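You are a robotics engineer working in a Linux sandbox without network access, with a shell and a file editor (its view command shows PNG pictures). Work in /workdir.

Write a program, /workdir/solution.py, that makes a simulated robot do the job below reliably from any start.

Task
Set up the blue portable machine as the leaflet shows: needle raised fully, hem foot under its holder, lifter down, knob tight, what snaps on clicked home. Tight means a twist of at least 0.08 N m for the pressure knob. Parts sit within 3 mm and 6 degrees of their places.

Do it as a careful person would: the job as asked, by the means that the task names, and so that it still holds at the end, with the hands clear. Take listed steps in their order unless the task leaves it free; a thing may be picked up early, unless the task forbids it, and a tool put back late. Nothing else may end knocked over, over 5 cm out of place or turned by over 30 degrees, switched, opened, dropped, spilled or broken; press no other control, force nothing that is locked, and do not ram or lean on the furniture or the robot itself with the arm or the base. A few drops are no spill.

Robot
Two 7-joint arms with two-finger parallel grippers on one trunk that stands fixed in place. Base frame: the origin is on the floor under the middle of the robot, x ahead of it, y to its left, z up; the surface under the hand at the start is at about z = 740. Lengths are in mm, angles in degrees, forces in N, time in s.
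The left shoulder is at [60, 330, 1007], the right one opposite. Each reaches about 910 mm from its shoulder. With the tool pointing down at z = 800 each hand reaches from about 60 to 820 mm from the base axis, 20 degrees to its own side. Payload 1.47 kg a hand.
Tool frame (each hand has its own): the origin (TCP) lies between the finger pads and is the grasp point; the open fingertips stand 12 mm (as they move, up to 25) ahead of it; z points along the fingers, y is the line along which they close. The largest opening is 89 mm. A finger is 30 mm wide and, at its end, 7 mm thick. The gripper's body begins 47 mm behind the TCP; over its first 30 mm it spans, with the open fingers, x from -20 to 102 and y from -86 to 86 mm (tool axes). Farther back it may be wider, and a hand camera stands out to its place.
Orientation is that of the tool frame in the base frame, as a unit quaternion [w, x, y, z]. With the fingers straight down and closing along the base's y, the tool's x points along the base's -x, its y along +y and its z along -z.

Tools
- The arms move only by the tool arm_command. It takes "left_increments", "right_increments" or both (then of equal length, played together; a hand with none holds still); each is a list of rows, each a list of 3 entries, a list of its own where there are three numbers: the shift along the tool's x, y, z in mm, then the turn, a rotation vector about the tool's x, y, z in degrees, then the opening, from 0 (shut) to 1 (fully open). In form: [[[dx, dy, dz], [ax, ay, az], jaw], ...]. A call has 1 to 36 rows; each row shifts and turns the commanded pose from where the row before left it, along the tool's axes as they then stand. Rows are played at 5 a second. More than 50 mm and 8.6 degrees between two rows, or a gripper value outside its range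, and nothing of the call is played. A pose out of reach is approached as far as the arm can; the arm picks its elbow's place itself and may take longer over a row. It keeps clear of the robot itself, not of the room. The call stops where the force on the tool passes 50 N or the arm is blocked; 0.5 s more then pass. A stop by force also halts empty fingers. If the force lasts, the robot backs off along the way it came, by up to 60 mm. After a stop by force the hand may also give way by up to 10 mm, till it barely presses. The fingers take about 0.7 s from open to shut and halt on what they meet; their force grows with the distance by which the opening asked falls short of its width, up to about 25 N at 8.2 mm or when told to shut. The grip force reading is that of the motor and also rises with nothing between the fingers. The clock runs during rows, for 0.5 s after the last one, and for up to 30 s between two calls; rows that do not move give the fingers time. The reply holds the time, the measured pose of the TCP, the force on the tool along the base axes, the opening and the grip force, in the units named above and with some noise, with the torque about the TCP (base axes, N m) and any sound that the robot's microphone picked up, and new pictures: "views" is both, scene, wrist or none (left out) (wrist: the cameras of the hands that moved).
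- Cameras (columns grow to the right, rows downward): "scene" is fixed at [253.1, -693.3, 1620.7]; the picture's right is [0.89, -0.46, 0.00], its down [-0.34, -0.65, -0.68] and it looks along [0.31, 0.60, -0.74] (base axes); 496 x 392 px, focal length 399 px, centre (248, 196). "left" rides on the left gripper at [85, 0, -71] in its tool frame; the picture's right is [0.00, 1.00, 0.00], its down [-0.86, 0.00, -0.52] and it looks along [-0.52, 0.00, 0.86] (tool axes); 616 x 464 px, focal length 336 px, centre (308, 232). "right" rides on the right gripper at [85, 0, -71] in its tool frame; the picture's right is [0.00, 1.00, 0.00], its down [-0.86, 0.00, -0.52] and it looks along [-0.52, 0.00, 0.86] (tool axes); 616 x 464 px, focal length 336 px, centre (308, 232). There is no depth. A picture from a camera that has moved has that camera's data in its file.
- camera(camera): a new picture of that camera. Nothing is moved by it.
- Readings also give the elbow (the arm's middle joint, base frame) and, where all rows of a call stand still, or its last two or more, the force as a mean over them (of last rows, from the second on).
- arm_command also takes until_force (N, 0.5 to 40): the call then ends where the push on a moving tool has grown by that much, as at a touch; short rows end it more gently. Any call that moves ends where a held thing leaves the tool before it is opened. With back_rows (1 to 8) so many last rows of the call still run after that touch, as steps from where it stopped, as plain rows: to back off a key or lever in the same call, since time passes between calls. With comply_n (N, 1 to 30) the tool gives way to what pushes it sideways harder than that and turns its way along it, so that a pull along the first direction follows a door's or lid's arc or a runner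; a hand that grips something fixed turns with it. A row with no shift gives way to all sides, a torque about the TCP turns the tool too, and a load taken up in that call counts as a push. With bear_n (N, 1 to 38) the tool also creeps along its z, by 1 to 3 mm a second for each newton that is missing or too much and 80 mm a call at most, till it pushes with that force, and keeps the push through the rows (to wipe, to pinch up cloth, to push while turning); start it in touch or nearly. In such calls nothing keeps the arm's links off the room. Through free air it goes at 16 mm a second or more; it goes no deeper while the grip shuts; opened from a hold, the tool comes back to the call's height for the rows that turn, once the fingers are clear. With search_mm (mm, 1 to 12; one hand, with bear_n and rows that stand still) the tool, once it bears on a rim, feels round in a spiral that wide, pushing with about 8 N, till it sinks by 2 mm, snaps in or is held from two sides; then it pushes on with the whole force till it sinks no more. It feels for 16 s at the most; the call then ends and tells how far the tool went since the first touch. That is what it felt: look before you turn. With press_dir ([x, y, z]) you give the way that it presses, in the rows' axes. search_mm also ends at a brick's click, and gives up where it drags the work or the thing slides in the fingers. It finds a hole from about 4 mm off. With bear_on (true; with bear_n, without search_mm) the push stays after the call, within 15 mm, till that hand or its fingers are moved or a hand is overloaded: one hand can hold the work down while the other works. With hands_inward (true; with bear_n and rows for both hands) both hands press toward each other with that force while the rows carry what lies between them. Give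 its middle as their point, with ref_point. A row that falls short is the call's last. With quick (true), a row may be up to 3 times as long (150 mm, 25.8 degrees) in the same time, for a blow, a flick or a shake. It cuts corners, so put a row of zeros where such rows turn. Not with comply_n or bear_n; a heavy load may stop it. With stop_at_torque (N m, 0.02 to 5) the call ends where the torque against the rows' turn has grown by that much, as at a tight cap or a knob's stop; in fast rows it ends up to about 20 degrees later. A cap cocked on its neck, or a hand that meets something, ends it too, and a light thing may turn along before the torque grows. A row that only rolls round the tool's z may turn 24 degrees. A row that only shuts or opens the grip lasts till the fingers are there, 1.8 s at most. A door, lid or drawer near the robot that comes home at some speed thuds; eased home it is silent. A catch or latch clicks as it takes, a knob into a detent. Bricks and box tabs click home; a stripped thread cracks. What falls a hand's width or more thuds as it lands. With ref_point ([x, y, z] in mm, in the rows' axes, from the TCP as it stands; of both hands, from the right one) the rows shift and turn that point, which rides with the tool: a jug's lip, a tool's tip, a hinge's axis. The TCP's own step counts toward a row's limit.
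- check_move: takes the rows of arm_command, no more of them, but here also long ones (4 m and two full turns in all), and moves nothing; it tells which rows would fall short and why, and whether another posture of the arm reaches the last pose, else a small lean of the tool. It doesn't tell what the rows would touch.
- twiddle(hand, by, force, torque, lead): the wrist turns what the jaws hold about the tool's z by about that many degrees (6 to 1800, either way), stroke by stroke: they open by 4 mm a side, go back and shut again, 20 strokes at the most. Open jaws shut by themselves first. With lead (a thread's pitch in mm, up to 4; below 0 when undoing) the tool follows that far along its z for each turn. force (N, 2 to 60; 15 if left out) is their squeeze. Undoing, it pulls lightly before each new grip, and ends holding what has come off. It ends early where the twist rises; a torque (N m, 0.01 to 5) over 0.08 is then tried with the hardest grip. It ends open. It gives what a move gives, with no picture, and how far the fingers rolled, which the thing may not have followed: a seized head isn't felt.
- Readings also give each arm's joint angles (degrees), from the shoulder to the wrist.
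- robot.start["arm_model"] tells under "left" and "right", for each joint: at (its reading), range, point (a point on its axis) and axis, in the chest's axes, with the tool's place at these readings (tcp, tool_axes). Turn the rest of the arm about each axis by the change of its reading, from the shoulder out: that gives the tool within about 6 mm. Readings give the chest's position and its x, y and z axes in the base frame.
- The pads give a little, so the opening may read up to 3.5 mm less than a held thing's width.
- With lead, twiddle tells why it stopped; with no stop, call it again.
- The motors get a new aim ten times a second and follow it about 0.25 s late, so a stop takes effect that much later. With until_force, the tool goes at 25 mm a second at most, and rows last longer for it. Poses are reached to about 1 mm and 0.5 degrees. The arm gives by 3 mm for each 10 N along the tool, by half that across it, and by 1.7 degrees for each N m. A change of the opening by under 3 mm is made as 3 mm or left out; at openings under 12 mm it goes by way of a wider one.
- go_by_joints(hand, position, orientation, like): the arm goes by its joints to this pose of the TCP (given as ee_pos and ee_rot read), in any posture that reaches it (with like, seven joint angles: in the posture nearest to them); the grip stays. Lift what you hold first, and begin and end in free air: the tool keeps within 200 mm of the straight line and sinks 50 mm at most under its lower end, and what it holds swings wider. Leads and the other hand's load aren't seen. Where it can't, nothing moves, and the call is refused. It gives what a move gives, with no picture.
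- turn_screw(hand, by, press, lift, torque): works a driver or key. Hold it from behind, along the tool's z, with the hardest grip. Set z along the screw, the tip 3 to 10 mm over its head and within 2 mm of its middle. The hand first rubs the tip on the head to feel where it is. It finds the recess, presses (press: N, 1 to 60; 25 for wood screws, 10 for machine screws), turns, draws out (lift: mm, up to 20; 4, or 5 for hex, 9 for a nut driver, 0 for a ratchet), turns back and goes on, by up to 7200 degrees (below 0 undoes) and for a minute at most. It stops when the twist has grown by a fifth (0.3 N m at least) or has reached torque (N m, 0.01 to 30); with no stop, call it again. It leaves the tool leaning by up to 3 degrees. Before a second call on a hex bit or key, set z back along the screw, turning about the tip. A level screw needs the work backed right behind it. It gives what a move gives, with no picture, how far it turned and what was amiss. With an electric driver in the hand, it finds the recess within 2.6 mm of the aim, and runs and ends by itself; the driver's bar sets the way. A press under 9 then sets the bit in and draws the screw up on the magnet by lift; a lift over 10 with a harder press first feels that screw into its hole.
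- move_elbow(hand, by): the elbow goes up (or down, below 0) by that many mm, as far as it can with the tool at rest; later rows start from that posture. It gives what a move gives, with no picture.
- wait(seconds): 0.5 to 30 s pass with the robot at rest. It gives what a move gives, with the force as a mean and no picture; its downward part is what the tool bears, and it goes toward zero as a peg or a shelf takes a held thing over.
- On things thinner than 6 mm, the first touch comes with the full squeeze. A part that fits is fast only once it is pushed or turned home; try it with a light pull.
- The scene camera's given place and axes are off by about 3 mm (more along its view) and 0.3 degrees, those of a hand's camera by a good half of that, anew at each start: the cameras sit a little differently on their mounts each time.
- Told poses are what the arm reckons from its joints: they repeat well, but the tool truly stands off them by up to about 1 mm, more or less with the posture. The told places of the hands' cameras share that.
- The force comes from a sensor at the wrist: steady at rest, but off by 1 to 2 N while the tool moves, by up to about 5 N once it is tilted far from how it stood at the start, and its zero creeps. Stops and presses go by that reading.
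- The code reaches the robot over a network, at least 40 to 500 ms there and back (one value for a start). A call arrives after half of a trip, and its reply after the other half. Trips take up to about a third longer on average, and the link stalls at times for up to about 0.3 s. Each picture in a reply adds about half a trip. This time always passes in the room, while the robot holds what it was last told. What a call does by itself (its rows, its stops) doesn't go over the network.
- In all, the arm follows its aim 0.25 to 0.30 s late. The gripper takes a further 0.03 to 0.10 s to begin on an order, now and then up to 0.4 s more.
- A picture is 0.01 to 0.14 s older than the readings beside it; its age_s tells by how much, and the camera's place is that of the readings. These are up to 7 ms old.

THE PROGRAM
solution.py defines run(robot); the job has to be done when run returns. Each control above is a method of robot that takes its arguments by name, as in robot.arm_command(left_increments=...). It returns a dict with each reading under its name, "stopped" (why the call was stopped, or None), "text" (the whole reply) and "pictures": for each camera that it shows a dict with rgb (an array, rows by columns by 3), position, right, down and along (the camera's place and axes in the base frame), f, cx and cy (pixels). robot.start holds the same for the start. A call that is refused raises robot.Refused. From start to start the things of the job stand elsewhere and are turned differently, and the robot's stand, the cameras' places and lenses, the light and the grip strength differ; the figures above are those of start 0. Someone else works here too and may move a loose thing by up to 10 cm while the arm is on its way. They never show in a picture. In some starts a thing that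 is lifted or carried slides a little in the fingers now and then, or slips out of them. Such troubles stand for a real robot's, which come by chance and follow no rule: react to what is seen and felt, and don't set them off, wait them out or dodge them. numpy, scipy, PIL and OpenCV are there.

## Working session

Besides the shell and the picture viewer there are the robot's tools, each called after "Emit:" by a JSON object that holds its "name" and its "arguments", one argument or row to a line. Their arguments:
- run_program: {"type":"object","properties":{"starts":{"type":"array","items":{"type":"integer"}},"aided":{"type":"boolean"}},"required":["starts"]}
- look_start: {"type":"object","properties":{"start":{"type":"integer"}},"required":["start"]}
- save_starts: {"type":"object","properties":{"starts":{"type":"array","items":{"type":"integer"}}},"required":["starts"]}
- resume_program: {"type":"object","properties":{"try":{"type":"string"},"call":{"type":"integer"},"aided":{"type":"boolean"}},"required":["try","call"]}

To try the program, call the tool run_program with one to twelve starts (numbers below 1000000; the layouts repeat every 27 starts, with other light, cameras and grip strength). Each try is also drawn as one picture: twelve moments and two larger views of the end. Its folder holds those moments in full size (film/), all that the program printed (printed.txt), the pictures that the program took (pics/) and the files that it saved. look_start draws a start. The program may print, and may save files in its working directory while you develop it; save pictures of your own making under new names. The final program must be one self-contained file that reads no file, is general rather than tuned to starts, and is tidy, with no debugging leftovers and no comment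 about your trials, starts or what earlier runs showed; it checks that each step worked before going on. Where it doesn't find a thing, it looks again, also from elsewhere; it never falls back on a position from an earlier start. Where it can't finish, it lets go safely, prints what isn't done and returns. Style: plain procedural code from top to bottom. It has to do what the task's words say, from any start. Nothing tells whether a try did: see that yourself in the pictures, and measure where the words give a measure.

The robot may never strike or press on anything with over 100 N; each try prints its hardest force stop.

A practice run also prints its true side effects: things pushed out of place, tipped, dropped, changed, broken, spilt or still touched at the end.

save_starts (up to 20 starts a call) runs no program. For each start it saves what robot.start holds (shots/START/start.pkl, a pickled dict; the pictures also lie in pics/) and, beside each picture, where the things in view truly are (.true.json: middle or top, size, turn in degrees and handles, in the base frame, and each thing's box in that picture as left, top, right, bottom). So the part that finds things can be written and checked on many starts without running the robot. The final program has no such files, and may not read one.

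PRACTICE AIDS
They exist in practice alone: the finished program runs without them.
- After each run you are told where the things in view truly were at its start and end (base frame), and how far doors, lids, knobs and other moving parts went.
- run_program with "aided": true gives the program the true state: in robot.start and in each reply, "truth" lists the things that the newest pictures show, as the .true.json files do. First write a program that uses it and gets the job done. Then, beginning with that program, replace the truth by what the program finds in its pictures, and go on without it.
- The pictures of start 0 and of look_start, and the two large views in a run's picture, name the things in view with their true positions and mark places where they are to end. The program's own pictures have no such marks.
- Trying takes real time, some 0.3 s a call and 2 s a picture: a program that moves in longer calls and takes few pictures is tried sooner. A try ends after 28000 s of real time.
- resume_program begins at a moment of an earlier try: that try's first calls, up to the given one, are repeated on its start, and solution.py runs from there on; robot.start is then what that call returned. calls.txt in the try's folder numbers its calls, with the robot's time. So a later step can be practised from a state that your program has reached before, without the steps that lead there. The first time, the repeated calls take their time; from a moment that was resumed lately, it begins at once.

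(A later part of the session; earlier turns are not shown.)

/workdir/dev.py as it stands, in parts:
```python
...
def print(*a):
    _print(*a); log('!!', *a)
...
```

```bash
cd /workdir && sed -n '/^def run(/,$p' solution.py; sed -n 1,130p runs/067_start109/calls.txt | tr '\n' ';'
```

```text
def run(robot):
    *steps, foot = part_steps()
    todo = [(step['name'], fit, step) for step in steps] + [('needle', raise_needle), (foot['name'], fit, foot), ('lifter', lower_lifter)]
    try:
        begin(robot)
        notice(find_machine(), PARTS, S['machine'][:3, 3], 450)
        S['views'] = [survey(*view) for view in AROUND[2::-1]]
        while todo:
            persist(*todo[0][1:])
            todo.pop(0)
    except Trouble as trouble:
        print('Giving up: %s. Not done: %s.' % (trouble, ', '.join(job[0] for job in todo)))
    for hand in HANDS:
        try:
            if holding(hand):
                set_down(hand)
            park(hand)
        except Trouble as trouble:
            print('While clearing the hands:', trouble)
1 3.5 s go_by_joints;2 4.4 s arm_command;3 5.3 s arm_command;4 5.5 s camera;5 9.4 s go_by_joints;6 10.3 s arm_command;7 11.2 s arm_command;8 11.3 s camera;9 14.2 s go_by_joints;10 15.9 s arm_command;11 16.1 s camera;12 26.8 s go_by_joints;13 29.0 s go_by_joints;14 29.9 s arm_command;15 30.1 s camera;16 38.1 s go_by_joints;17 39.7 s go_by_joints;18 40.6 s arm_command;19 40.8 s camera;20 48.0 s go_by_joints;21 49.5 s go_by_joints;22 50.4 s arm_command;23 50.5 s camera;24 58.4 s go_by_joints;25 59.3 s arm_command;26 59.5 s camera;27 63.1 s arm_command;28 64.0 s arm_command;29 64.2 s camera;30 65.2 s arm_command;31 66.7 s arm_command;32 67.8 s arm_command;33 68.9 s arm_command;34 70.4 s arm_command;35 71.8 s arm_command;36 73.1 s arm_command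;37 75.5 s go_by_joints;38 77.5 s go_by_joints;39 78.4 s arm_command;40 78.5 s camera;41 80.2 s arm_command;42 81.1 s arm_command;43 81.2 s camera;44 82.2 s arm_command;45 84.5 s arm_command;46 85.6 s arm_command;47 86.7 s arm_command;48 87.8 s arm_command;49 88.9 s arm_command;50 90.0 s arm_command;51 91.5 s arm_command;52 99.1 s arm_command;53 100.8 s arm_command;54 101.9 s arm_command;55 102.8 s arm_command;56 104.1 s arm_command;57 105.8 s arm_command;58 107.1 s arm_command;59 108.1 s arm_command;60 108.2 s camera;61 110.1 s go_by_joints;62 111.8 s go_by_joints;63 113.3 s arm_command;64 114.2 s arm_command;65 114.5 s camera;66 117.7 s go_by_joints;67 118.6 s arm_command;68 118.7 s camera;69 122.1 s arm_command;70 123.0 s arm_command;71 123.1 s camera;72 124.1 s arm_command;73 125.6 s arm_command;74 126.9 s arm_command;75 128.4 s arm_command;76 129.7 s arm_command;77 132.1 s go_by_joints;78 134.0 s go_by_joints;79 134.9 s arm_command;80 135.1 s camera;81 136.7 s arm_command;82 137.6 s arm_command;83 137.8 s camera;84 138.8 s arm_command;85 140.4 s arm_command;86 141.5 s arm_command;87 142.6 s arm_command;88 143.7 s arm_command;89 145.2 s arm_command;90 146.5 s arm_command;91 148.0 s arm_command;92 149.3 s arm_command;93 150.3 s arm_command;94 150.5 s camera;95 152.5 s go_by_joints;96 154.6 s go_by_joints;97 156.8 s go_by_joints;98 158.3 s arm_command;99 159.2 s arm_command;100 159.3 s camera;101 163.4 s arm_command;102 164.4 s arm_command;103 164.6 s camera;104 165.9 s arm_command;105 167.6 s arm_command;106 168.7 s arm_command;107 169.8 s arm_command;108 170.9 s arm_command;109 172.0 s arm_command;110 173.1 s arm_command;111 174.4 s arm_command;112 176.1 s arm_command;113 177.2 s arm_command;114 179.0 s go_by_joints;115 180.6 s go_by_joints;116 182.3 s go_by_joints;117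 183.9 s go_by_joints;118 185.5 s go_by_joints;119 186.7 s go_by_joints;120 187.6 s arm_command;121 187.7 s camera;122 189.5 s arm_command;123 190.4 s arm_command;124 190.6 s camera;125 191.7 s arm_command;126 193.0 s arm_command;127 194.2 s arm_command;128 195.2 s arm_command;129 196.4 s arm_command;130 198.0 s arm_command;
```

```bash
cd /workdir && grep -n "^def " solution.py | tr '\n' ';' | cut -c1-6000; echo; sed -n '/^def look_at(/,/^def [a-z_]*(/p' solution.py; sed -n 1150,1177p solution.py; sed -n 1206,1260p solution.py
```

```text
31:def vec(*v):;35:def unit(v):;39:def turn(axis, deg):;43:def pose(p=(0, 0, 0), R=np.eye(3)):;49:def flat(x, y, z, yaw=0.0):;53:def inv(T):;57:def at(T, p):;61:def shifted(T, d):;65:def swung(T, point, axis, deg):;70:def rotvec(R):;74:def nudge(x):;79:def yaw_of(T):;83:def tilt_of(T):;87:def wrap(deg):;91:def aim(heading, lean, roll=180):;110:def spin(axis, angles):;119:def links(hand, joints):;134:def tool_pose(hand, joints):;139:def postures(hand, T, step=4.0):;166:def between(A, B, step, degrees):;174:def follow(hand, joints, T):;185:def tip_depth(width):;190:def hand_balls(width):;202:def arm_balls(hand, joints, width, load=()):;212:def block(T, x0, x1, y0, y1, z0, z1):;216:def gaps(centres, radii, blocks):;225:def strain(hand, joints):;244:def project(pic, points):;249:def on_level(pic, uv, z):;256:def sample(image, uv, how=cv2.INTER_LINEAR):;264:def shows(pic, points):;271:def arc(centre, r, n=36, start=0, end=360, u=X, v=Y):;277:def line(a, b, n=10):;282:def outline(corners, gap=3.0):;287:def rectangle(x0, x1, y0, y1, z, gap=3.0):;291:def placed(T, model):;295:def across(pic, model):;303:def nearest_edges(pic, model, reach):;320:def fit_edges(pics, models, spread, reaches=(4, 2.5, 1.5), start=None):;348:def note(reply):;362:def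 here(hand):;366:def other(hand):;370:def play(hand, rows, **options):;383:def glide(hand, *way, step=20.0, degrees=6.0, rest=0, **options):;393:def upset(hand, stopped):;400:def go(hand, *way, **options):;410:def settle(hand, T, loose=0 * X):;424:def feel(hand, T, force, step=3.0):;435:def feel_round(hand):;442:def lift(hand, by, step=12.0):;446:def jaws(hand, width):;454:def load_balls(hand):;466:def clearances(hand, joints, blocks, width, load=()):;474:def hand_room(way, width, blocks, fingers):;482:def way_strain(hand, joints, way, blocks):;494:def best_posture(hand, way, blocks):;507:def choose(options, fingers=True):;532:def stepping_stones(hand, joints):;545:def bow(hand, a, b):;552:def find_route(hand, goal, barred):;595:def take_leg(hand, goal):;620:def travel(hand, goal):;637:def park(hand):;642:def ready(plan):;649:def begin_at(options, what, fingers=True):;673:def back_out(hand):;713:def obstacles(but=None):;736:def veil(pic, corners):;743:def corners_of(x0, x1, y0, y1, z0, z1):;747:def colour_cast(pic):;754:def develop(raw, mount, cast, width):;771:def look(hand):;776:def edge_support(pic, models, blur=1.0):;785:def mount_error(pic):;813:def ring(r, z):;817:def round_part(rims, drums, patches, tray, stands=(4,)):;824:def flat_part(edges, level, patches, boxes, stands, yaws):;879:def likeness(tones, colours):;885:def coloured(pic, points, colour, unseen=0.0):;892:def glitter(pic, T):;900:def colour_match(pic, kind, T, deck):;909:def in_sight(points, eye, shape):;919:def edges_seen(shape, T, pic):;930:def fit_part(pics, shape, T, spread, reaches=(4, 2.5, 1.5)):;937:def spots(pic, edges, z, yaws, centre, half):;961:def flips(kind):;965:def on_deck(kind, T, deck):;972:def credit(pic, kind, T):;979:def candidates(pic, kind, centre, half, deck):;994:def radius(kind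):;998:def apart(A, B):;1002:def thread(pic, kind, T):;1010:def masked(pic, T, boxes):;1022:def in_the_open(pic, deck=0):;1029:def expected(kind, T):;1034:def notice(pic, kinds, centre, half, deck=0):;1059:def seen_at(pic, shape, T, z):;1065:def locate(pics, kind, T, deck):;1084:def marks_seen(pic, M):;1095:def machine_in(pic):;1122:def bearing(hand, point):;1126:def ahead(T):;1131:def lean_of(T):;1135:def view_pose(target, distance, R):;1141:def look_at(target, distance, leans=(31, 40), hands=HANDS):;1149:def calibrate(hand):;1164:def begin(robot):;1179:def find_machine():;1195:def glance(target, distance, leans, kinds, reach, deck):;1206:def survey(x, y, distance, deck=0, kinds=PARTS):;1212:def thread_of(thing):;1216:def seek(step):;1237:def find_marks(pic, centre, least=0.4):;1260:def corner_at(point, R, width):;1265:def hold(width, height, lean, x=0.0, y=0.0, yaw=0, skews=(0,), cost=0):;1277:def too_low(P, grip, deck):;1282:def grip_way(kind, P, grip, deck):;1290:def grip_options(thing, hand, grip, cost):;1304:def holding(hand):;1312:def over_ground(hand, T):;1319:def take(step, plan):;1362:def slip_of(P, Q):;1368:def slid_fits(pic, shape, P, pinch, spread):;1379:def measure_held(hand, pic):;1402:def sunk(held):;1407:def let_go(hand, rise):;1413:def bare_spots(pics, reach):;1426:def to_bare_place(hand, ways):;1445:def set_down(hand, regrips=()):;1476:def turn_over(hand):;1489:def ways_out(thing):;1506:def drag_options(thing):;1519:def draw_out(plan):;1531:def fetch(step):;1575:def seat_way(step, T):;1581:def seat_options(step, hand, grip):;1591:def line_up(hand, step):;1599:def height_over(hand, P):;1604:def push_home(hand, T, direction, force):;1609:def gauge(hand, step, P):;1620:def silent(step):;1625:def put_on(hand, step):;1655:def look_at_seat(step):;1665:def inspect(step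):;1688:def note_fitted(step, D):;1696:def press_on(hand, step, force):;1711:def see_home(step):;1724:def wrench(hand):;1729:def twist_on(hand, centre, idle):;1735:def tighten(step):;1773:def push_along(step):;1795:def before_holder(hand, step, G):;1802:def reach_under(hand, T):;1815:def slip_under(hand, step):;1830:def foot_offset(pic, seat):;1852:def drag_foot(hand, step, D, shift):;1866:def push_foot(hand, step, D):;1881:def set_straight(step):;1902:def mark_angle(pic):;1914:def wheel_pose(lean, back=0):;1920:def raise_needle():;1950:def paddle_at(angle):;1955:def lifter_angle(pic):;1964:def lower_lifter():;1989:def part_step(name, kind, seat, holds, entry, **more):;2003:def part_steps():;2043:def fit(step):;2051:def persist(action, *what):;2070:def run(robot):;

def look_at(target, distance, leans=(31, 40), hands=HANDS):
    options = [dict(hand=hand, way=[view_pose(target, distance + more, aim(heading, lean))], width=S[hand]['width'], margin=12,
                    cost=0.5 * abs(heading) + more + 3 * abs(lean - leans[0]) + 0.1 * np.linalg.norm(target - SHOULDER[hand]),
                    **({} if S[hand]['held'] else dict(gape=WIDEST)))
               for hand in hands for lean in leans for heading in range(-75, 76, 15) for more in (0, 70)]
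    return look(begin_at(options, 'a place to look from')['hand'])


def calibrate(hand):
    """Learn how the hand's camera sits and what colour cast it has, from the clearest of a few pictures."""
    fits = []
    for shift in (0 * X, 80 * X, 60 * Z, -50 * X):
        go(hand, shifted(here(hand), shift))
        pic = look(hand)
        fits.append((*mount_error(pic), colour_cast(pic)))
        if fits[-1][1] > 0.85:
            break
    mount, share, cast = max(fits, key=lambda fit: fit[1])
    if share < 0.5:
        raise Trouble('the %s camera does not show its own fingers clearly' % hand)
    S[hand].update(mount=mount, cast=cast)


def begin(robot):
    S.update(robot=robot, clicks=0, setbacks=0, machine=None, room=None, things=[], trays=[], fitted=[], placed=[], lost=None, sore=[], missed=[], views=[])
    for hand in HANDS:
        S[hand] = dict(jaw=WIDEST, held=None, way=None, mount=np.zeros(6), cast=np.zeros(3))
    note(robot.start)
    for hand in HANDS:
        S[hand]['rest'] = S[hand]['joints']
    for hand in HANDS:
        rest = pose((440, 0.95 * SHOULDER[hand][1], 1130), aim(0, 31))
        S[hand]['rest'] = best_posture(hand, [rest], obstacles())[0]
        park(hand)
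        calibrate(hand)
        park(hand)

def survey(x, y, distance, deck=0, kinds=PARTS):
    """Look for loose things around a point of the machine's frame."""
    leans = (52, 60) if deck == BED else (40, 31, 48) if x > 150 else (31, 40)
    return glance(at(S['machine'], (x, y, deck)), distance, leans, kinds if deck else PARTS, 230, deck)


def thread_of(thing):
    return max(('red', 'yellow'), key=thing.get) if max(thing['red'], thing['yellow']) > 0.15 else None


def seek(step):
    """The known things that may be the step's part; till there is one, looks around, first where a part was last lost."""
    views = [(*view, 0) for view in AROUND] + ON_MACHINE
    if S['lost'] is not None:
        views = sorted(views + [(*S['lost'][:2], 300, 0)], key=lambda view: np.linalg.norm(S['lost'][:2] - view[:2]))
    views += [(x + 40, y + 50, distance - 60, 0) for x, y, distance in AROUND]
    while True:
        things = [thing for thing in S['things'] if thing['kind'] in step['kinds']]
        fitting = [thing for thing in things if thread_of(thing) == step.get('thread', thread_of(thing))]
        unsure = [thing for thing in things if not (thread_of(thing) or thing['checked'])]
        if any(thing['score'] > SURE or len(views) <= len(AROUND) for thing in fitting):
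            return fitting
        if unsure:
            unsure[0]['checked'] = True
            glance(unsure[0]['T'][:3, 3], 200, (62, 0) if 'thread' in step else (31, 48), step['kinds'], 130, unsure[0]['deck'])
        elif views:
            survey(*views.pop(0), step['kinds'])
        else:
            raise Trouble('the %s is not to be seen' % step['name'])


def find_marks(pic, centre, least=0.4):
    """Correct the machine's pose by what the picture shows of it around a point of its frame."""
    M = flat(*S['machine'][:2, 3], TABLE, yaw_of(S['machine']))
    marks = marks_seen(pic, M)
    marks = marks[np.all(np.abs(marks[:, :3] - centre) < (75, 75, 90), 1)]
    if centre[2] < TOP - 20:
        pic = masked(pic, M, BODY[:1])
        marks = marks[(marks[:, 2] > 25) | (centre[1] > 45)]

    def model(x):
        return placed(M @ pose(centre) @ flat(*x) @ pose(-centre), marks)

    grid = [vec(x, y, 0, 0) for x in np.arange(-6, 6.1, 0.75) for y in np.arange(-6, 6.1, 0.75)]
    support = edge_support(pic, np.array([model(x) for x in grid])) - 0.006 * np.linalg.norm(grid, axis=1)
    x, share = fit_edges([pic], lambda x: [model(x)], (3, 3, 0.6, 0.4), (3, 2, 1.5), grid[np.argmax(support)])
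    if share < least:
        raise Moved('the machine does not show where it stood')
    S['machine'] = M @ pose(centre) @ flat(*x) @ pose(-centre)
    return x, share


# ---------------------------------------------------------------- taking things up

def corner_at(point, R, width):
```

```bash
cd /workdir && cat > tmp/sheet109.py <<'E'
import glob,sys
from PIL import Image, ImageDraw
fs=sorted(f for f in glob.glob('runs/067_start109/pics/*.png') if 'scene' not in f)
print(len(fs))
a,b=int(sys.argv[1]),int(sys.argv[2])
fs=fs[a:b]
W,H=256,193
im=Image.new('RGB',(W*6,H*((len(fs)+5)//6)))
for i,f in enumerate(fs):
    t=Image.open(f).convert('RGB').resize((W,H))
    ImageDraw.Draw(t).text((3,3),f.split('/')[-1],fill=(255,255,0))
    im.paste(t,(W*(i%6),H*(i//6)))
im.save('tmp/sheet109_%d.png'%a)
E
python3 tmp/sheet109.py 0 30
```

```text
97
```

View /workdir/tmp/sheet109_0.png

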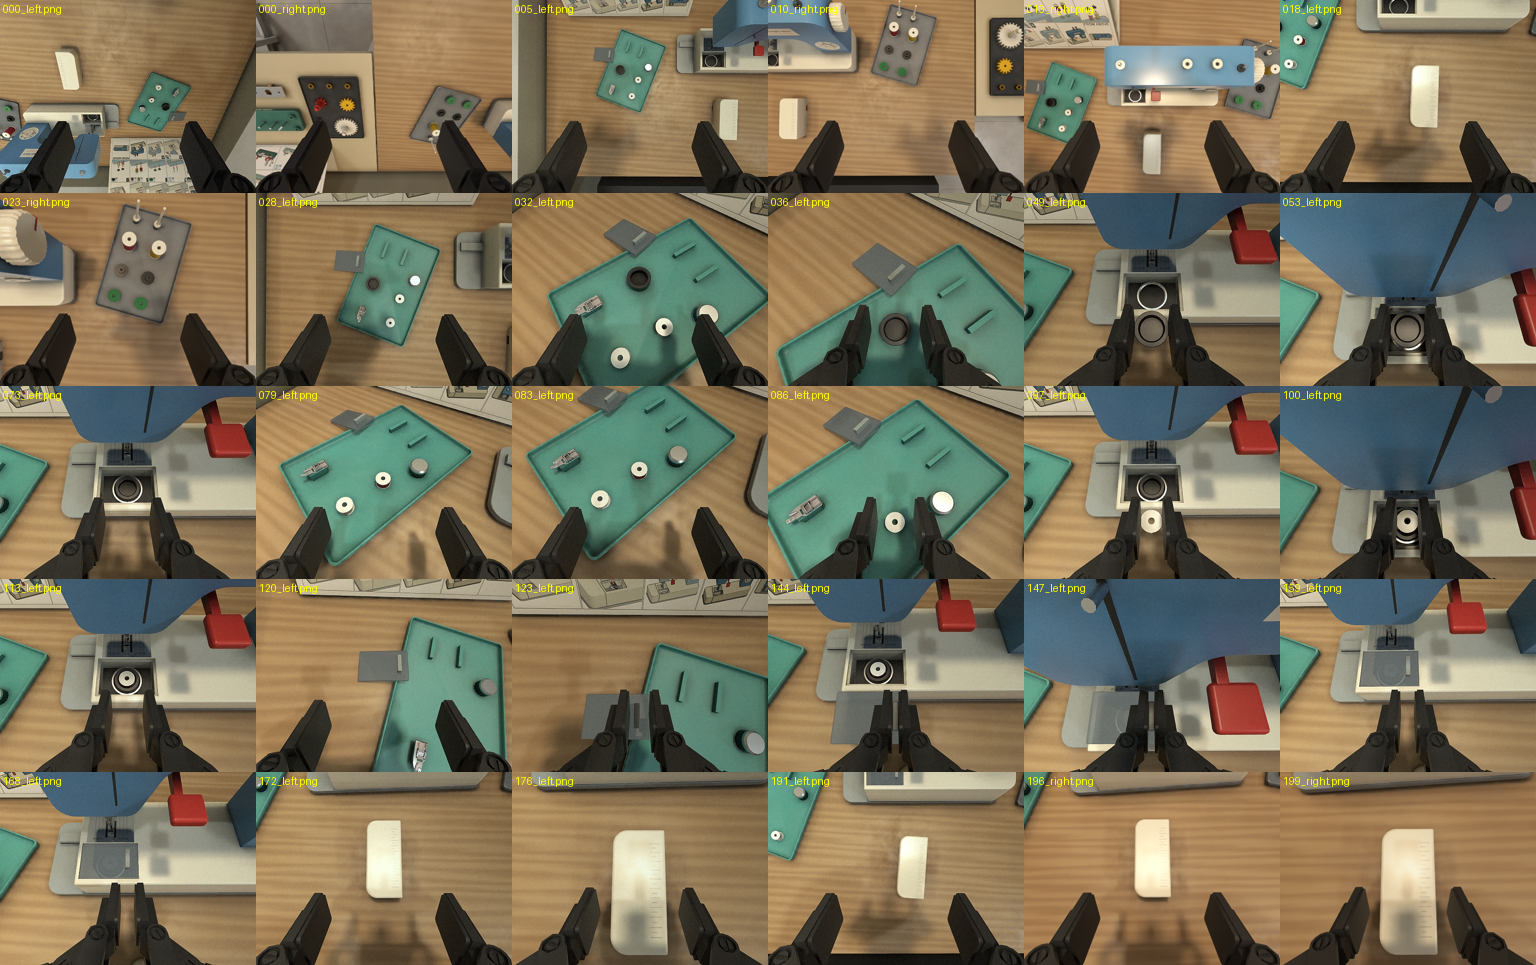

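```bash
cd /workdir && sed -n 348,452p solution.py; sed -n 595,712p solution.py; sed -n 1304,1362p solution.py; sed -n 1402,1476p solution.py; sed -n 1531,1574p solution.py; sed -n 2043,2069p solution.py
```

```text
def note(reply):
    for hand in HANDS:
        if hand + '_ee_pos' in reply:
            w, x, y, z = reply[hand + '_ee_rot']
            S[hand].update(T=pose(reply[hand + '_ee_pos'], Rotation.from_quat([x, y, z, w]).as_matrix()),
                           joints=np.array(reply[hand + '_joint angles'], float),
                           force=np.array(reply[hand + '_ft_force'], float),
                           torque=np.array(reply[hand + '_ft_torque'], float),
                           width=float(reply[hand + '_grip_width']))
    sounds = ' '.join(reply['text'].split('heard:')[1:])
    S['clicks'] += any(word in sounds for word in ('click', 'snap', 'pop'))
    return reply


def here(hand):
    return S[hand]['T']


def other(hand):
    return HANDS[hand == 'left']


def play(hand, rows, **options):
    """Play rows of shift and turn with the opening that the hand was last told."""
    rows = [[list(map(float, r[:3])), list(map(float, r[3:])), float(S[hand]['jaw'] / WIDEST)] for r in rows]
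    for k in range(0, len(rows), 36):
        try:
            reply = note(S['robot'].arm_command(**{hand + '_increments': rows[k:k + 36]}, **options))
        except S['robot'].Refused as refusal:
            raise Trouble('a move is refused: %s' % refusal) from refusal
        if reply['stopped']:
            break
    return reply


def glide(hand, *way, step=20.0, degrees=6.0, rest=0, **options):
    """Take the tool straight through these poses; step is the length of a row."""
    rows, last = [], here(hand)
    for T in way:
        for P in between(last, T, step, degrees):
            D, last = inv(last) @ P, P
            rows.append(np.r_[D[:3, 3], rotvec(D[:3, :3])])
    return play(hand, rows + [np.zeros(6)] * rest, **options)


def upset(hand, stopped):
    """The trouble that a stop in free air means; a posture in which the arm met something is shunned from then on."""
    if 'blocked' in stopped or 'leant on' in stopped:
        S['sore'].append(S[hand]['joints'])
    return Trouble(stopped) if 'held thing' in stopped else Moved(stopped)


def go(hand, *way, **options):
    """Glide through free air."""
    reply = glide(hand, *way, **options)
    stopped = reply['stopped'] or ('leant on' in reply['text'] and 'the arm leant on something')
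    if not stopped and np.linalg.norm(here(hand)[:3, 3] - way[-1][:3, 3]) > 3:
        stopped = glide(hand, way[-1], step=5, rest=1, until_force=6)['stopped']
    if stopped:
        raise upset(hand, stopped)


def settle(hand, T, loose=0 * X):
    """Bring the tool, which is close by, to T within a few tenths of a millimetre, unless something resists.

    Along the direction loose, and in its turn, it then need not be as exact."""
    idle = S[hand]['force']
    for _ in range(8 if loose.any() else 5):
        D = inv(here(hand)) @ T
        miss, off = np.r_[D[:3, 3], rotvec(D[:3, :3])], T[:3, 3] - here(hand)[:3, 3]
        error = np.abs(np.r_[off - 0.6 * (off @ loose) * loose, 0.5 * miss[3:]]).max()
        if not 0.35 < error < 3.5 or np.linalg.norm(S[hand]['force'] - idle) > 2.5:
            return
        play(hand, [0.6 * miss, np.zeros(6)])


def feel(hand, T, force, step=3.0):
    """Glide to T or until the push has grown by the force, and end without pushing; tells whether it has."""
    stopped = glide(hand, T, step=step, degrees=3, until_force=force)['stopped']
    if stopped and 'force on the tool' not in stopped:
        raise upset(hand, stopped)
    short = here(hand)[:3, 3] - T[:3, 3]
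    if not stopped and np.linalg.norm(short) > 2:
        glide(hand, shifted(here(hand), short), step=8)
    return bool(stopped)


def feel_round(hand):
    """Bear on a rim and feel round for the way in, then ease off."""
    down = (-Z @ here(hand)[:3, :3]).tolist()
    play(hand, [np.zeros(6)] * 6, bear_n=10, press_dir=down, search_mm=4)
    play(hand, [np.zeros(6)] * 5, bear_n=1, press_dir=down)


def lift(hand, by, step=12.0):
    go(hand, shifted(here(hand), by * Z), step=step)


def jaws(hand, width):
    S[hand]['jaw'] = min(width, WIDEST)
    play(hand, [np.zeros(6)] * 2)
    return S[hand]['width']


# ---------------------------------------------------------------- planning
def take_leg(hand, goal):
    """Go evenly by the joints to a posture; tells whether the arm got there.

    With a load the robot takes only ways that are nearly straight, so the leg is cut into short ones,
    and the tool is led along those that it will not take."""
    start = S[hand]['joints']
    stray, swing = (25, 45) if S[hand]['held'] else (120, 360)
    stops = np.linspace(start, goal, int(max(np.sqrt(bow(hand, start, goal) / stray), np.abs(goal - start).max() / swing)) + 2)
    for last, joints in zip(stops, stops[1:]):
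        T = tool_pose(hand, joints)
        x, y, z, w = Rotation.from_matrix(T[:3, :3]).as_quat()
        try:
            reply = note(S['robot'].go_by_joints(hand=hand, position=T[:3, 3].tolist(), orientation=[w, x, y, z], like=joints.tolist()))
            if reply['stopped']:
                raise upset(hand, reply['stopped'])
        except S['robot'].Refused:
            if not S[hand]['held']:
                return False
            go(hand, *[tool_pose(hand, q) for q in np.linspace(last, joints, 4)[1:]], rest=1)
        arm, wanted = links(hand, S[hand]['joints']), links(hand, joints)
        if np.linalg.norm(arm['elbow'] - wanted['elbow']) > 90 or np.linalg.norm(arm['p'] - wanted['p']) > 10:
            return False
    return True


def travel(hand, goal):
    """Go to a posture by a clear route; tells whether that worked."""
    barred, S[hand]['way'] = [], None
    for _ in range(4):
        route = find_route(hand, goal, barred)
        if route is None:
            break
        for joints in route:
            start = S[hand]['joints']
            if not take_leg(hand, joints):
                barred += [np.r_[start, joints], np.r_[S[hand]['joints'], joints]]
                break
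        else:
            return True
    return False


def park(hand):
    if np.abs(S[hand]['joints'] - S[hand]['rest']).max() > 15 and not travel(hand, S[hand]['rest']):
        raise Trouble('the %s arm does not get back to its rest' % hand)


def ready(plan):
    """Whether the tool is at the plan's first pose, in a posture that is about as good as the planned one."""
    hand, way = plan['hand'], plan['way']
    now, planned = way_strain(hand, np.array([S[hand]['joints'], plan['joints']]), way, obstacles(plan.get('thing')))
    return np.all(np.abs(here(hand) - way[0]) < (0.05, 0.05, 0.05, 10)) and now < planned + 120


def begin_at(options, what, fingers=True):
    """Go to the first pose of the best option that the robot will go to, and give that option.

    After setbacks the choice is left more to chance, so that the same way is not tried over and over."""
    options = [dict(o, cost=o['cost'] + CHANCE.uniform(0, 40 * min(S['setbacks'], 4))) for o in options]
    for _ in range(4):
        plan = choose(options, fingers)
        if plan is None:
            break
        hand, first = plan['hand'], plan['way'][0]
        park(other(hand))
        if plan.get('gape', WIDEST) < S[hand]['jaw']:
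            jaws(hand, plan['gape'])
        if not ready(plan):
            travel(hand, plan['joints'])
        if ready(plan):
            if plan.get('gape', 0) > S[hand]['jaw']:
                jaws(hand, plan['gape'])
            S[hand]['way'] = plan['way']
            return plan
        options = [o for o in options if o['hand'] != hand or np.any(np.abs(o['way'][0] - first) > (0.2, 0.2, 0.2, 30))]
    raise Trouble('no arm reaches ' + what)


def back_out(hand):
    """Leave the last place of work by the way on which the tool came; what is stuck there is let go."""
    way, S[hand]['way'] = S[hand]['way'], None
    if way and len(way) > 1 and np.linalg.norm(here(hand)[:3, 3] - way[0][:3, 3]) > 10:
        if not S[hand]['held'] and S[hand]['jaw'] == 0 and S[hand]['width'] > 2:
            jaws(hand, S[hand]['width'] + 10)
        if glide(hand, way[1], step=5, degrees=3, until_force=10)['stopped'] and holding(hand):
            jaws(hand, S[hand]['width'] + 7)
            S[hand]['held'] = None
            glide(hand, way[1], step=5, degrees=3, until_force=10)
        glide(hand, way[0], step=5, degrees=3, until_force=10)


# ---------------------------------------------------------------- the machine and the room
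# The machine's frame has its origin on the table under the middle of the bobbin pit, x to the back, y to the left.
# DECKS are the heights at which a loose part may lie, the table's and the machine's, with their bounds.

BED, TOP = 62.0, 237.0
STUD, WINDER = vec(56.4, 3.5, 238.8), vec(50.5, -221, 238.5)
SOCKETS = {'left': vec(56.6, -118.5, 247), 'right': vec(56.6, -172.7, 247)}
WHEEL, LIFTER = vec(55, -285, 186), vec(64, -64, 150)
BODY = [(19, 92.5, -40, 39, 120, TOP), (19, 92.5, -256, 39, 163, TOP), (8, 92.5, -262, -173, 0, 163), (24, 86, -290, -256, 155, 217),
        (-33, 97, -262, 43, 0, BED), (-37, 101, -270, 102, 0, 12), (-17, 64, -76, -52, 145, 155), (42, 64, -8, 12, 70, 120)]
DECKS = {0: (-900, 900, -900, 900), 12: (-37, 101, 43, 102), BED: (-33, 97, -262, 100), TOP: (19, 92.5, -256, 39)}
WALLS = [(-900, 800, 552, 900, 0, 1500), (400, 800, -900, 900, 0, 1500)]
LEAFLET = pose((182, 0, 0), turn(Y, 35)), (0, 150, 118, 560, 0, 310)

TOP_LINES = np.vstack([line((x, -225, TOP), (x, 15, TOP), 40) for x in (18.8, 92.3)])
STUD_EDGES = arc(STUD, 8.8, 30)
WINDER_EDGES = arc(WINDER, 8.15, 28)
SOCKET_EDGES = {side: np.vstack([arc(p, 9, 30), arc(p, 3, 14)]) for side, p in SOCKETS.items()}
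RECESS_EDGES = rectangle(-24.6, 24.6, -36.8, 36.8, BED, 2.5)
RING_EDGES = np.vstack([arc(vec(0, 0, 44.3), r, 44) for r in (20.7, 16.8)])
PLATE_EDGES = np.vstack([rectangle(26.4, 76, -32, 32, BED), rectangle(43.2, 45.2, -3.5, 3.5, BED, 1.2)]
                        + [rectangle(33.8, 61.2, s * 4.7, s * 7.05, BED, 2) for s in (1, -1)])
RAIL_EDGES = np.vstack([line((x, 48, z), (x, 93, z), 16) for x, z in ((54.4, 11.8), (54.4, 15.5), (56.2, 18), (71.8, 18))]
                       + [line((57, 93.9, 18), (71, 93.9, 18), 6), line((-15, 101.4, 11.8), (85, 101.4, 11.8), 30)])
MARKS = np.vstack([TOP_LINES, STUD_EDGES, WINDER_EDGES, *SOCKET_EDGES.values(), RECESS_EDGES, RING_EDGES, PLATE_EDGES, RAIL_EDGES])


def holding(hand):
    held = S[hand]['held']
    if held and not held['width'] - 4.5 < S[hand]['width'] < held['width'] + 4:
        S[hand]['held'] = None
        S['lost'] = at(inv(S['machine']), here(hand)[:3, 3])
    return bool(S[hand]['held'])


def over_ground(hand, T):
    """T, where the fingertips are meant to be a millimetre over the ground, with its height put right by touching that."""
    if feel(hand, shifted(here(hand), (T[2, 3] - 3.5 - here(hand)[2, 3]) * Z), 3, step=1.5):
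        return shifted(T, (here(hand)[2, 3] + 1 - T[2, 3]) * Z)
    return T


def take(step, plan):
    """From the plan's first pose, look at the thing, grip it and lift it; the jaws' line is shunned there if that fails."""
    hand, thing, grip = plan['hand'], plan['thing'], plan['grip']
    first, kind, deck = look(hand), thing['kind'], thing['deck']
    seen = [t for t in notice(first, step['kinds'], thing['T'][:3, 3], 130, deck) if t['kind'] == kind and apart(t['T'], thing['T']) < 12]
    if not seen:
        S['things'] = [t for t in S['things'] if t is not thing]
        raise Trouble('the %s is not where it was seen' % step['name'])
    if thread_of(seen[0]) != step.get('thread', thread_of(seen[0])):
        raise Trouble('this %s has other thread' % kind)
    P = seen[0]['T'] = locate([first], kind, seen[0]['T'], deck)[0]
    if kind in ROUND:
        P = flat(*P[:3, 3], yaw_of(thing['T']))
    elif abs(wrap(yaw_of(P) - yaw_of(thing['T']))) > 12 or P[:3, 2] @ thing['T'][:3, 2] < 0.99:
        raise Trouble('the %s lies otherwise than it seemed' % step['name'])
    skew = plan['skew'] and plan['skew'] + wrap(yaw_of(thing['T']) - yaw_of(P))
    S[hand]['jaw'] = plan['width']
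    go(hand, grip_way(kind, swung(P, at(P, grip['centre']), Z, skew), grip, deck)[1], rest=2)
    second = look(hand)
    Q = locate([first, second], kind, P, deck)[0]
    if fit_part([in_the_open(second, deck)], PARTS[kind], Q, [0.1] * 6, (1.5,))[1] < 0.3:
        raise Trouble('the %s does not stay where it was seen' % step['name'])
    Q = swung(Q, at(Q, grip['centre']), Z, skew)
    T = grip_way(kind, Q, grip, deck)[2]
    G, above = inv(Q) @ T, shifted(T, (here(hand)[2, 3] - T[2, 3]) * Z)
    go(hand, above)
    S['missed'].append(pose(Q[:3, 3], T[:3, :3]))
    if feel(hand, T, 6, step=5) and here(hand)[2, 3] > T[2, 3] + 2:
        go(hand, above)
        raise Trouble('the fingers met something on their way to the %s' % step['name'])
    settle(hand, over_ground(hand, T) if kind == 'foot' and too_low(Q, grip, deck) > -1 else T)
    if 11 < jaws(hand, 0) < 17 and kind == 'foot':
        G = shifted(G, 0.22 * (S[hand]['width'] - 11) * Y)
    S[hand]['held'] = dict(kind=kind, G=G, first=G, width=grip['width'], grip=grip, thing=seen[0], tried=False)
    if not holding(hand):
        jaws(hand, plan['width'])
        go(hand, above)
        raise Trouble('the jaws did not shut on the %s' % step['name'])
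    S.update(things=[t for t in S['things'] if t is not seen[0]], missed=[])
    go(hand, above, step=5)
    go(hand, plan['way'][0] if deck else shifted(T, max(45, above[2, 3] - T[2, 3]) * Z), step=12)


def slip_of(P, Q):
def sunk(held):
    """How far the held part seems to have slid down since it was gripped."""
    return max(0, held['G'][2, 3] - held['first'][2, 3])


def let_go(hand, rise):
    jaws(hand, S[hand]['held']['width'] + 7)
    S[hand]['held'] = None
    lift(hand, rise, step=8)


def bare_spots(pics, reach):
    """Places in front of the machine where one of the pictures shows nothing but table within reach."""
    pics = [in_the_open(pic) for pic in pics if pic]
    disc = np.vstack([ring(r, 0)[:, :3] for r in np.arange(5, reach + 1, 8)])

    def bare(pic, points):
        seen, wood = shows(pic, points), likeness(sample(pic['tone'], project(pic, points)), 'wood')
        return seen.mean() > 0.9 and coloured(pic, points, 'wood') > 0.8 and np.mean(wood[seen] < 0.2) < 0.01

    spots = [vec(*at(S['machine'], (x, y, 0))[:2], TABLE) for x in range(-100, -260, -30) for y in range(-240, 280, 40)]
    return [p for p in spots if any(bare(pic, p + disc) for pic in pics)]


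def to_bare_place(hand, ways):
    """Take the held part over the bare table, to the best of the options that ways(spot) gives; gives that option."""
    held, options = S[hand]['held'], []
    lean = min(40, lean_of(held['G']))

    def views():
        if not S['setbacks']:
            yield S['views']
        for y in (30, -150, 200):
            yield [measure_held(hand, look_at(at(S['machine'], (-170 - 3 * (lean - 31), y, 0)), 380, (lean,), (hand,)))]

    for pics in views():
        spots = bare_spots(pics, radius(held['kind']) + 22)
        options += [dict(option, hand=hand, width=held['width'] + 7) for spot in spots for option in ways(spot)]
        if choose(options):
            break
    return begin_at(options, 'a bare place on the table')


def set_down(hand, regrips=()):
    """Put the held part on the bare table, so that it can be taken with one of the regrips (hand and grip) if any are given."""
    held = S[hand]['held']
    kind = held['kind']

    def askew(arm, T):
        return abs(wrap(np.degrees(np.arctan2(*ahead(T)[1::-1])) - bearing(arm, T[:3, 3])))

    def test(option):
        thing = dict(kind=kind, T=option['P'], deck=0)
        plan = choose([o for arm, grip in regrips for o in grip_options(thing, arm, grip, 0)])
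        return not regrips or (plan is not None and plan['cost'] < 250)

    def ways(spot):
        for P in [flat(*spot, yaw) for yaw in range(0, 360, 20)]:
            T = P @ held['G']
            costs = [askew(arm, P @ grip['G']) * (kind not in ROUND) + 0.3 * abs(np.linalg.norm((spot - SHOULDER[arm])[:2]) - 520)
                     for arm, grip in regrips]
            if askew(hand, T) < 110 or lean_of(T) < 20:
                yield dict(way=[shifted(T, 40 * Z), T], cost=1.5 * min(costs, default=0), P=P, test=test)

    plan = to_bare_place(hand, ways)
    measure_held(hand, look(hand))
    T = plan['P'] @ held['G']
    go(hand, shifted(T, 22 * Z))
    feel(hand, shifted(T, -(sunk(held) + 3) * Z), 4)
    P = here(hand) @ inv(held['G'])
    let_go(hand, PARTS[kind]['size'][2] + 15)
    S['things'].append({**held['thing'], 'deck': 0, 'T': flat(*P[:2, 3], TABLE, yaw_of(P))})


def turn_over(hand):
def fetch(step):
    """Take the step's part in a grip with which it can be put in place, and give the hand that has it.

    It goes by way of the table if it cannot be gripped so where it lies, or if it did not go in as it is held."""
    onward = {}
    for hand in HANDS:
        for k, grip in enumerate(step['holds']):
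            plan = choose(seat_options(step, hand, grip), False)
            onward[hand, k] = 0.5 * plan['cost'] if plan else None
    final = [(hand, step['holds'][k]) for (hand, k), cost in onward.items() if cost is not None]
    if not final:
        survey(-120, 0, 250)
        raise Trouble('the way to the place of the %s is not clear' % step['name'])
    for _ in range(6):
        for hand in filter(holding, HANDS):
            held = S[hand]['held']
            if held['kind'] in OVERTURNED and any(held['grip'] is grip for grip in step['holds'] + LID_HOLDS):
                turn_over(hand)
            elif step['topples'] or (not held['tried'] and any(hand == arm and held['grip'] is grip for arm, grip in final)):
                held['tried'] = True
                return hand
            else:
                set_down(hand, final)
        things, options = seek(step), []
        for thing in things:
            doubt = 150 * max(0, 0.8 - thing['score'])
            grips = [(hand, step['holds'][k], (NEVER if step['topples'] else 400) if cost is None else cost) for (hand, k), cost in onward.items()]
            grips += [(hand, grip, 400) for hand in HANDS for grip in step['other_holds']]
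            if thing['kind'] == 'lid':
                grips = [(hand, grip, 0) for hand in HANDS for grip in LID_HOLDS]
            options += [o for hand, grip, cost in grips for o in grip_options(thing, hand, grip, doubt + cost)] + drag_options(thing)
        try:
            plan = begin_at(options, 'the ' + step['name'])
        except Trouble:
            for thing in things:
                thing.update(score=min(thing['score'], SURE), checked=False)
            raise
        if 'grip' in plan:
            take(step, plan)
        else:
            draw_out(plan)
    raise Trouble('the %s cannot be gripped as it has to be' % step['name'])
# ---------------------------------------------------------------- putting parts in place

def fit(step):
    """Bring a part to its seat, unless it was last seen there, and make it fast."""
    if not S['placed'] or any(map(holding, HANDS)):
        S['placed'] = []
        step['place'](fetch(step), step)
    step['finish'](step)


def persist(action, *what):
    """Do something, trying again after trouble."""
    moved = False
    for S['setbacks'] in range(TRIES):
        try:
            if moved:
                find_machine()
                moved = False
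            return action(*what)
        except Trouble as trouble:
            for hand in HANDS:
                holding(hand)
                back_out(hand)
            if S['setbacks'] == TRIES - 1:
                raise
            print('Trying again:', trouble)
            moved = moved or isinstance(trouble, Moved)
```

```bash
cd /workdir && python3 tmp/sheet109.py 30 66 && python3 tmp/sheet109.py 66 97; for s in $(seq 102 113); do echo "== $s: $(cat runs/067_start$s/printed.txt | tr '\n' '|')"; done
```

```text
97
97
== 102: 
== 103: 
== 104: 
== 105: 
== 106: 
== 107: 
== 108: 
== 109: A view is left out: stopped (left hand): the held thing left the tool; the commanded pose is now the measured one|
== 110: 
== 111: Trying again: the bobbin case does not stay where it was seen|Trying again: the bobbin case is not where it was seen|Trying again: the hook cover cannot be gripped as it has to be|
== 112: 
== 113: Trying again: the bobbin case does not stay where it was seen|Trying again: the bobbin case is not where it was seen|
```

View /workdir/tmp/sheet109_30.png

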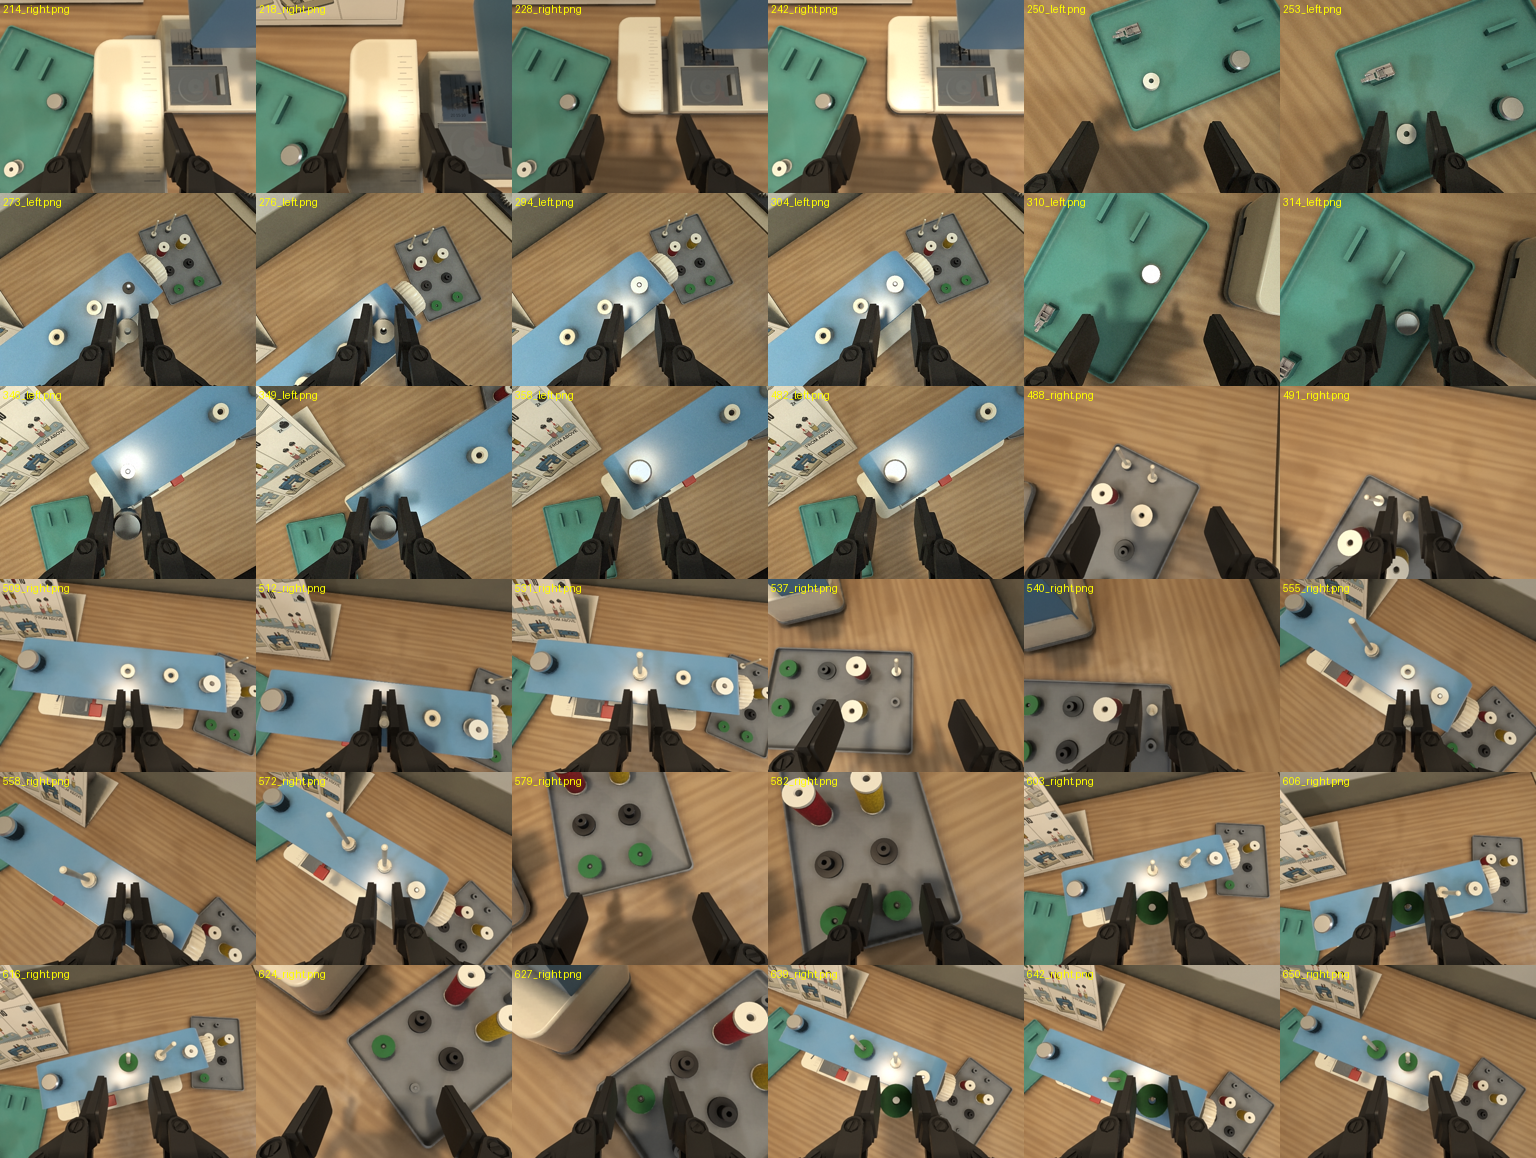

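View /workdir/tmp/sheet109_66.png

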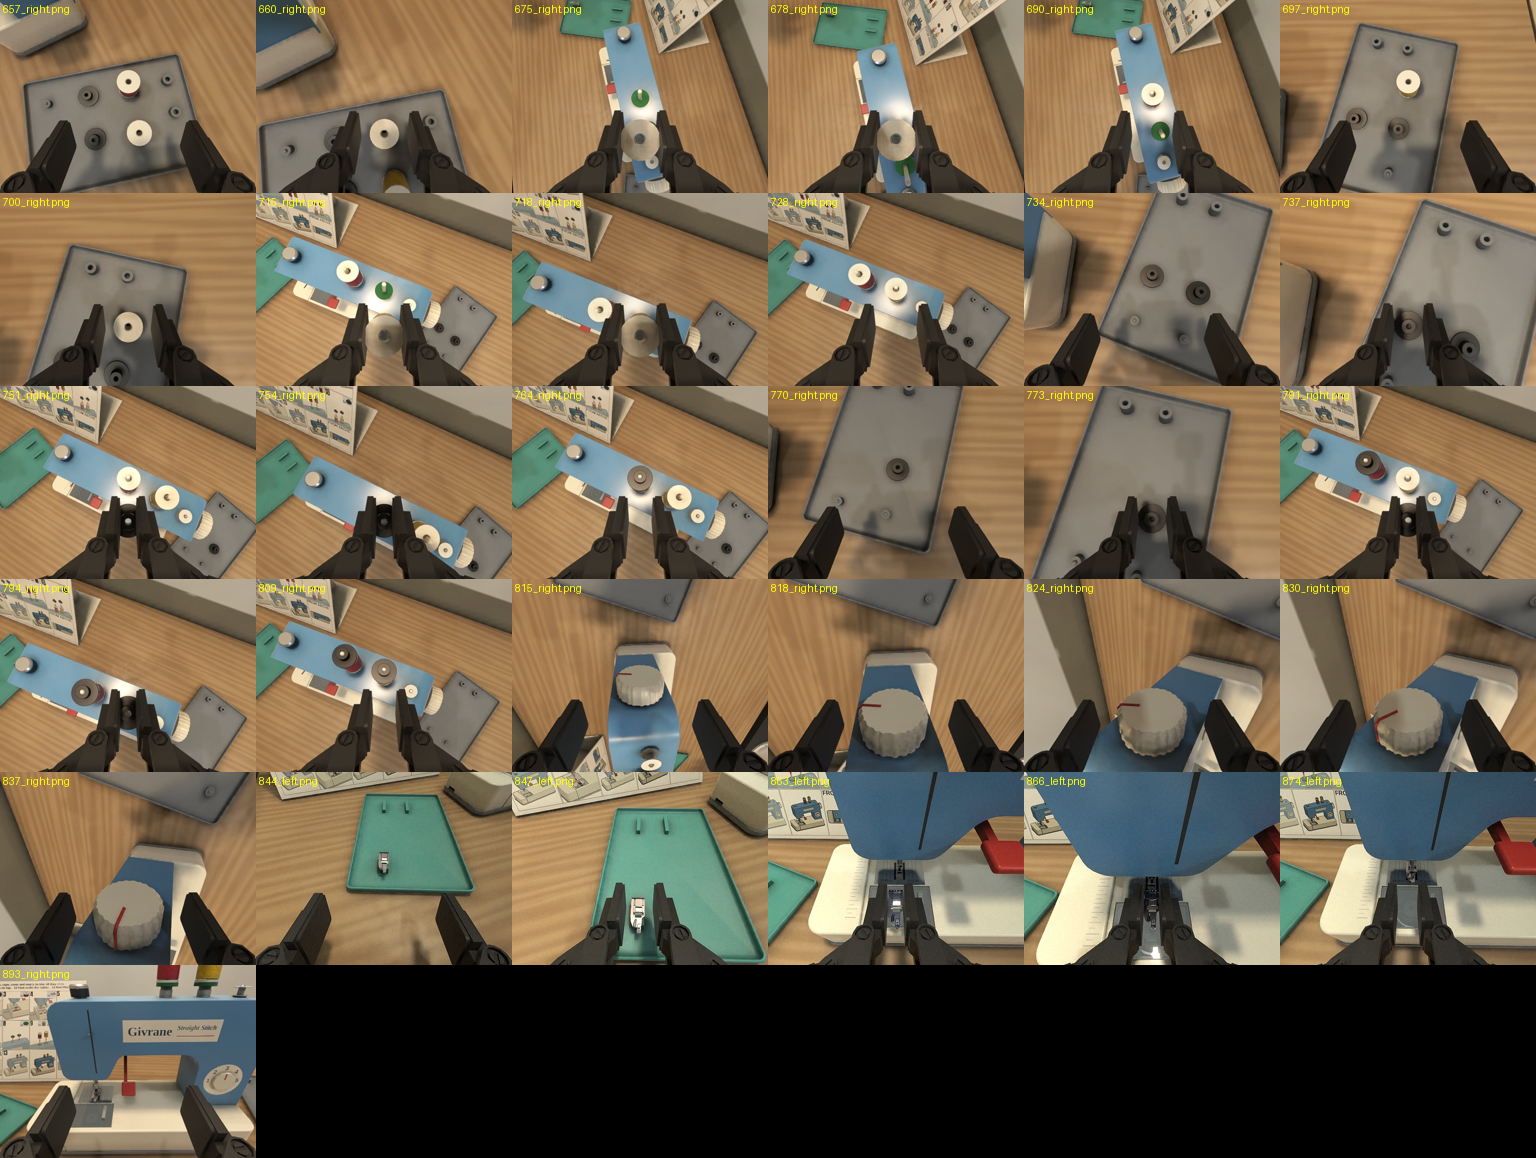

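```bash
cd /workdir && cat > tmp/sheet111.py <<'E'
import glob
from PIL import Image, ImageDraw
fs=sorted((f for f in glob.glob('runs/067_start111/pics/*.png') if 'scene' not in f), key=lambda f:int(f.split('/')[-1].split('_')[0]))
print(len(fs))
def sheet(fs,name,W,H,n):
    im=Image.new('RGB',(W*n,H*((len(fs)+n-1)//n)))
    for i,f in enumerate(fs):
        t=Image.open(f).convert('RGB').resize((W,H))
        ImageDraw.Draw(t).text((3,3),f.split('/')[-1],fill=(255,255,0))
        im.paste(t,(W*(i%n),H*(i//n)))
    im.save(name)
sheet(fs[5:47],'tmp/sheet111_a.png',220,166,7)
sheet(fs[-16:],'tmp/sheet111_b.png',385,290,4)
E
python3 tmp/sheet111.py
```

```text
109
```

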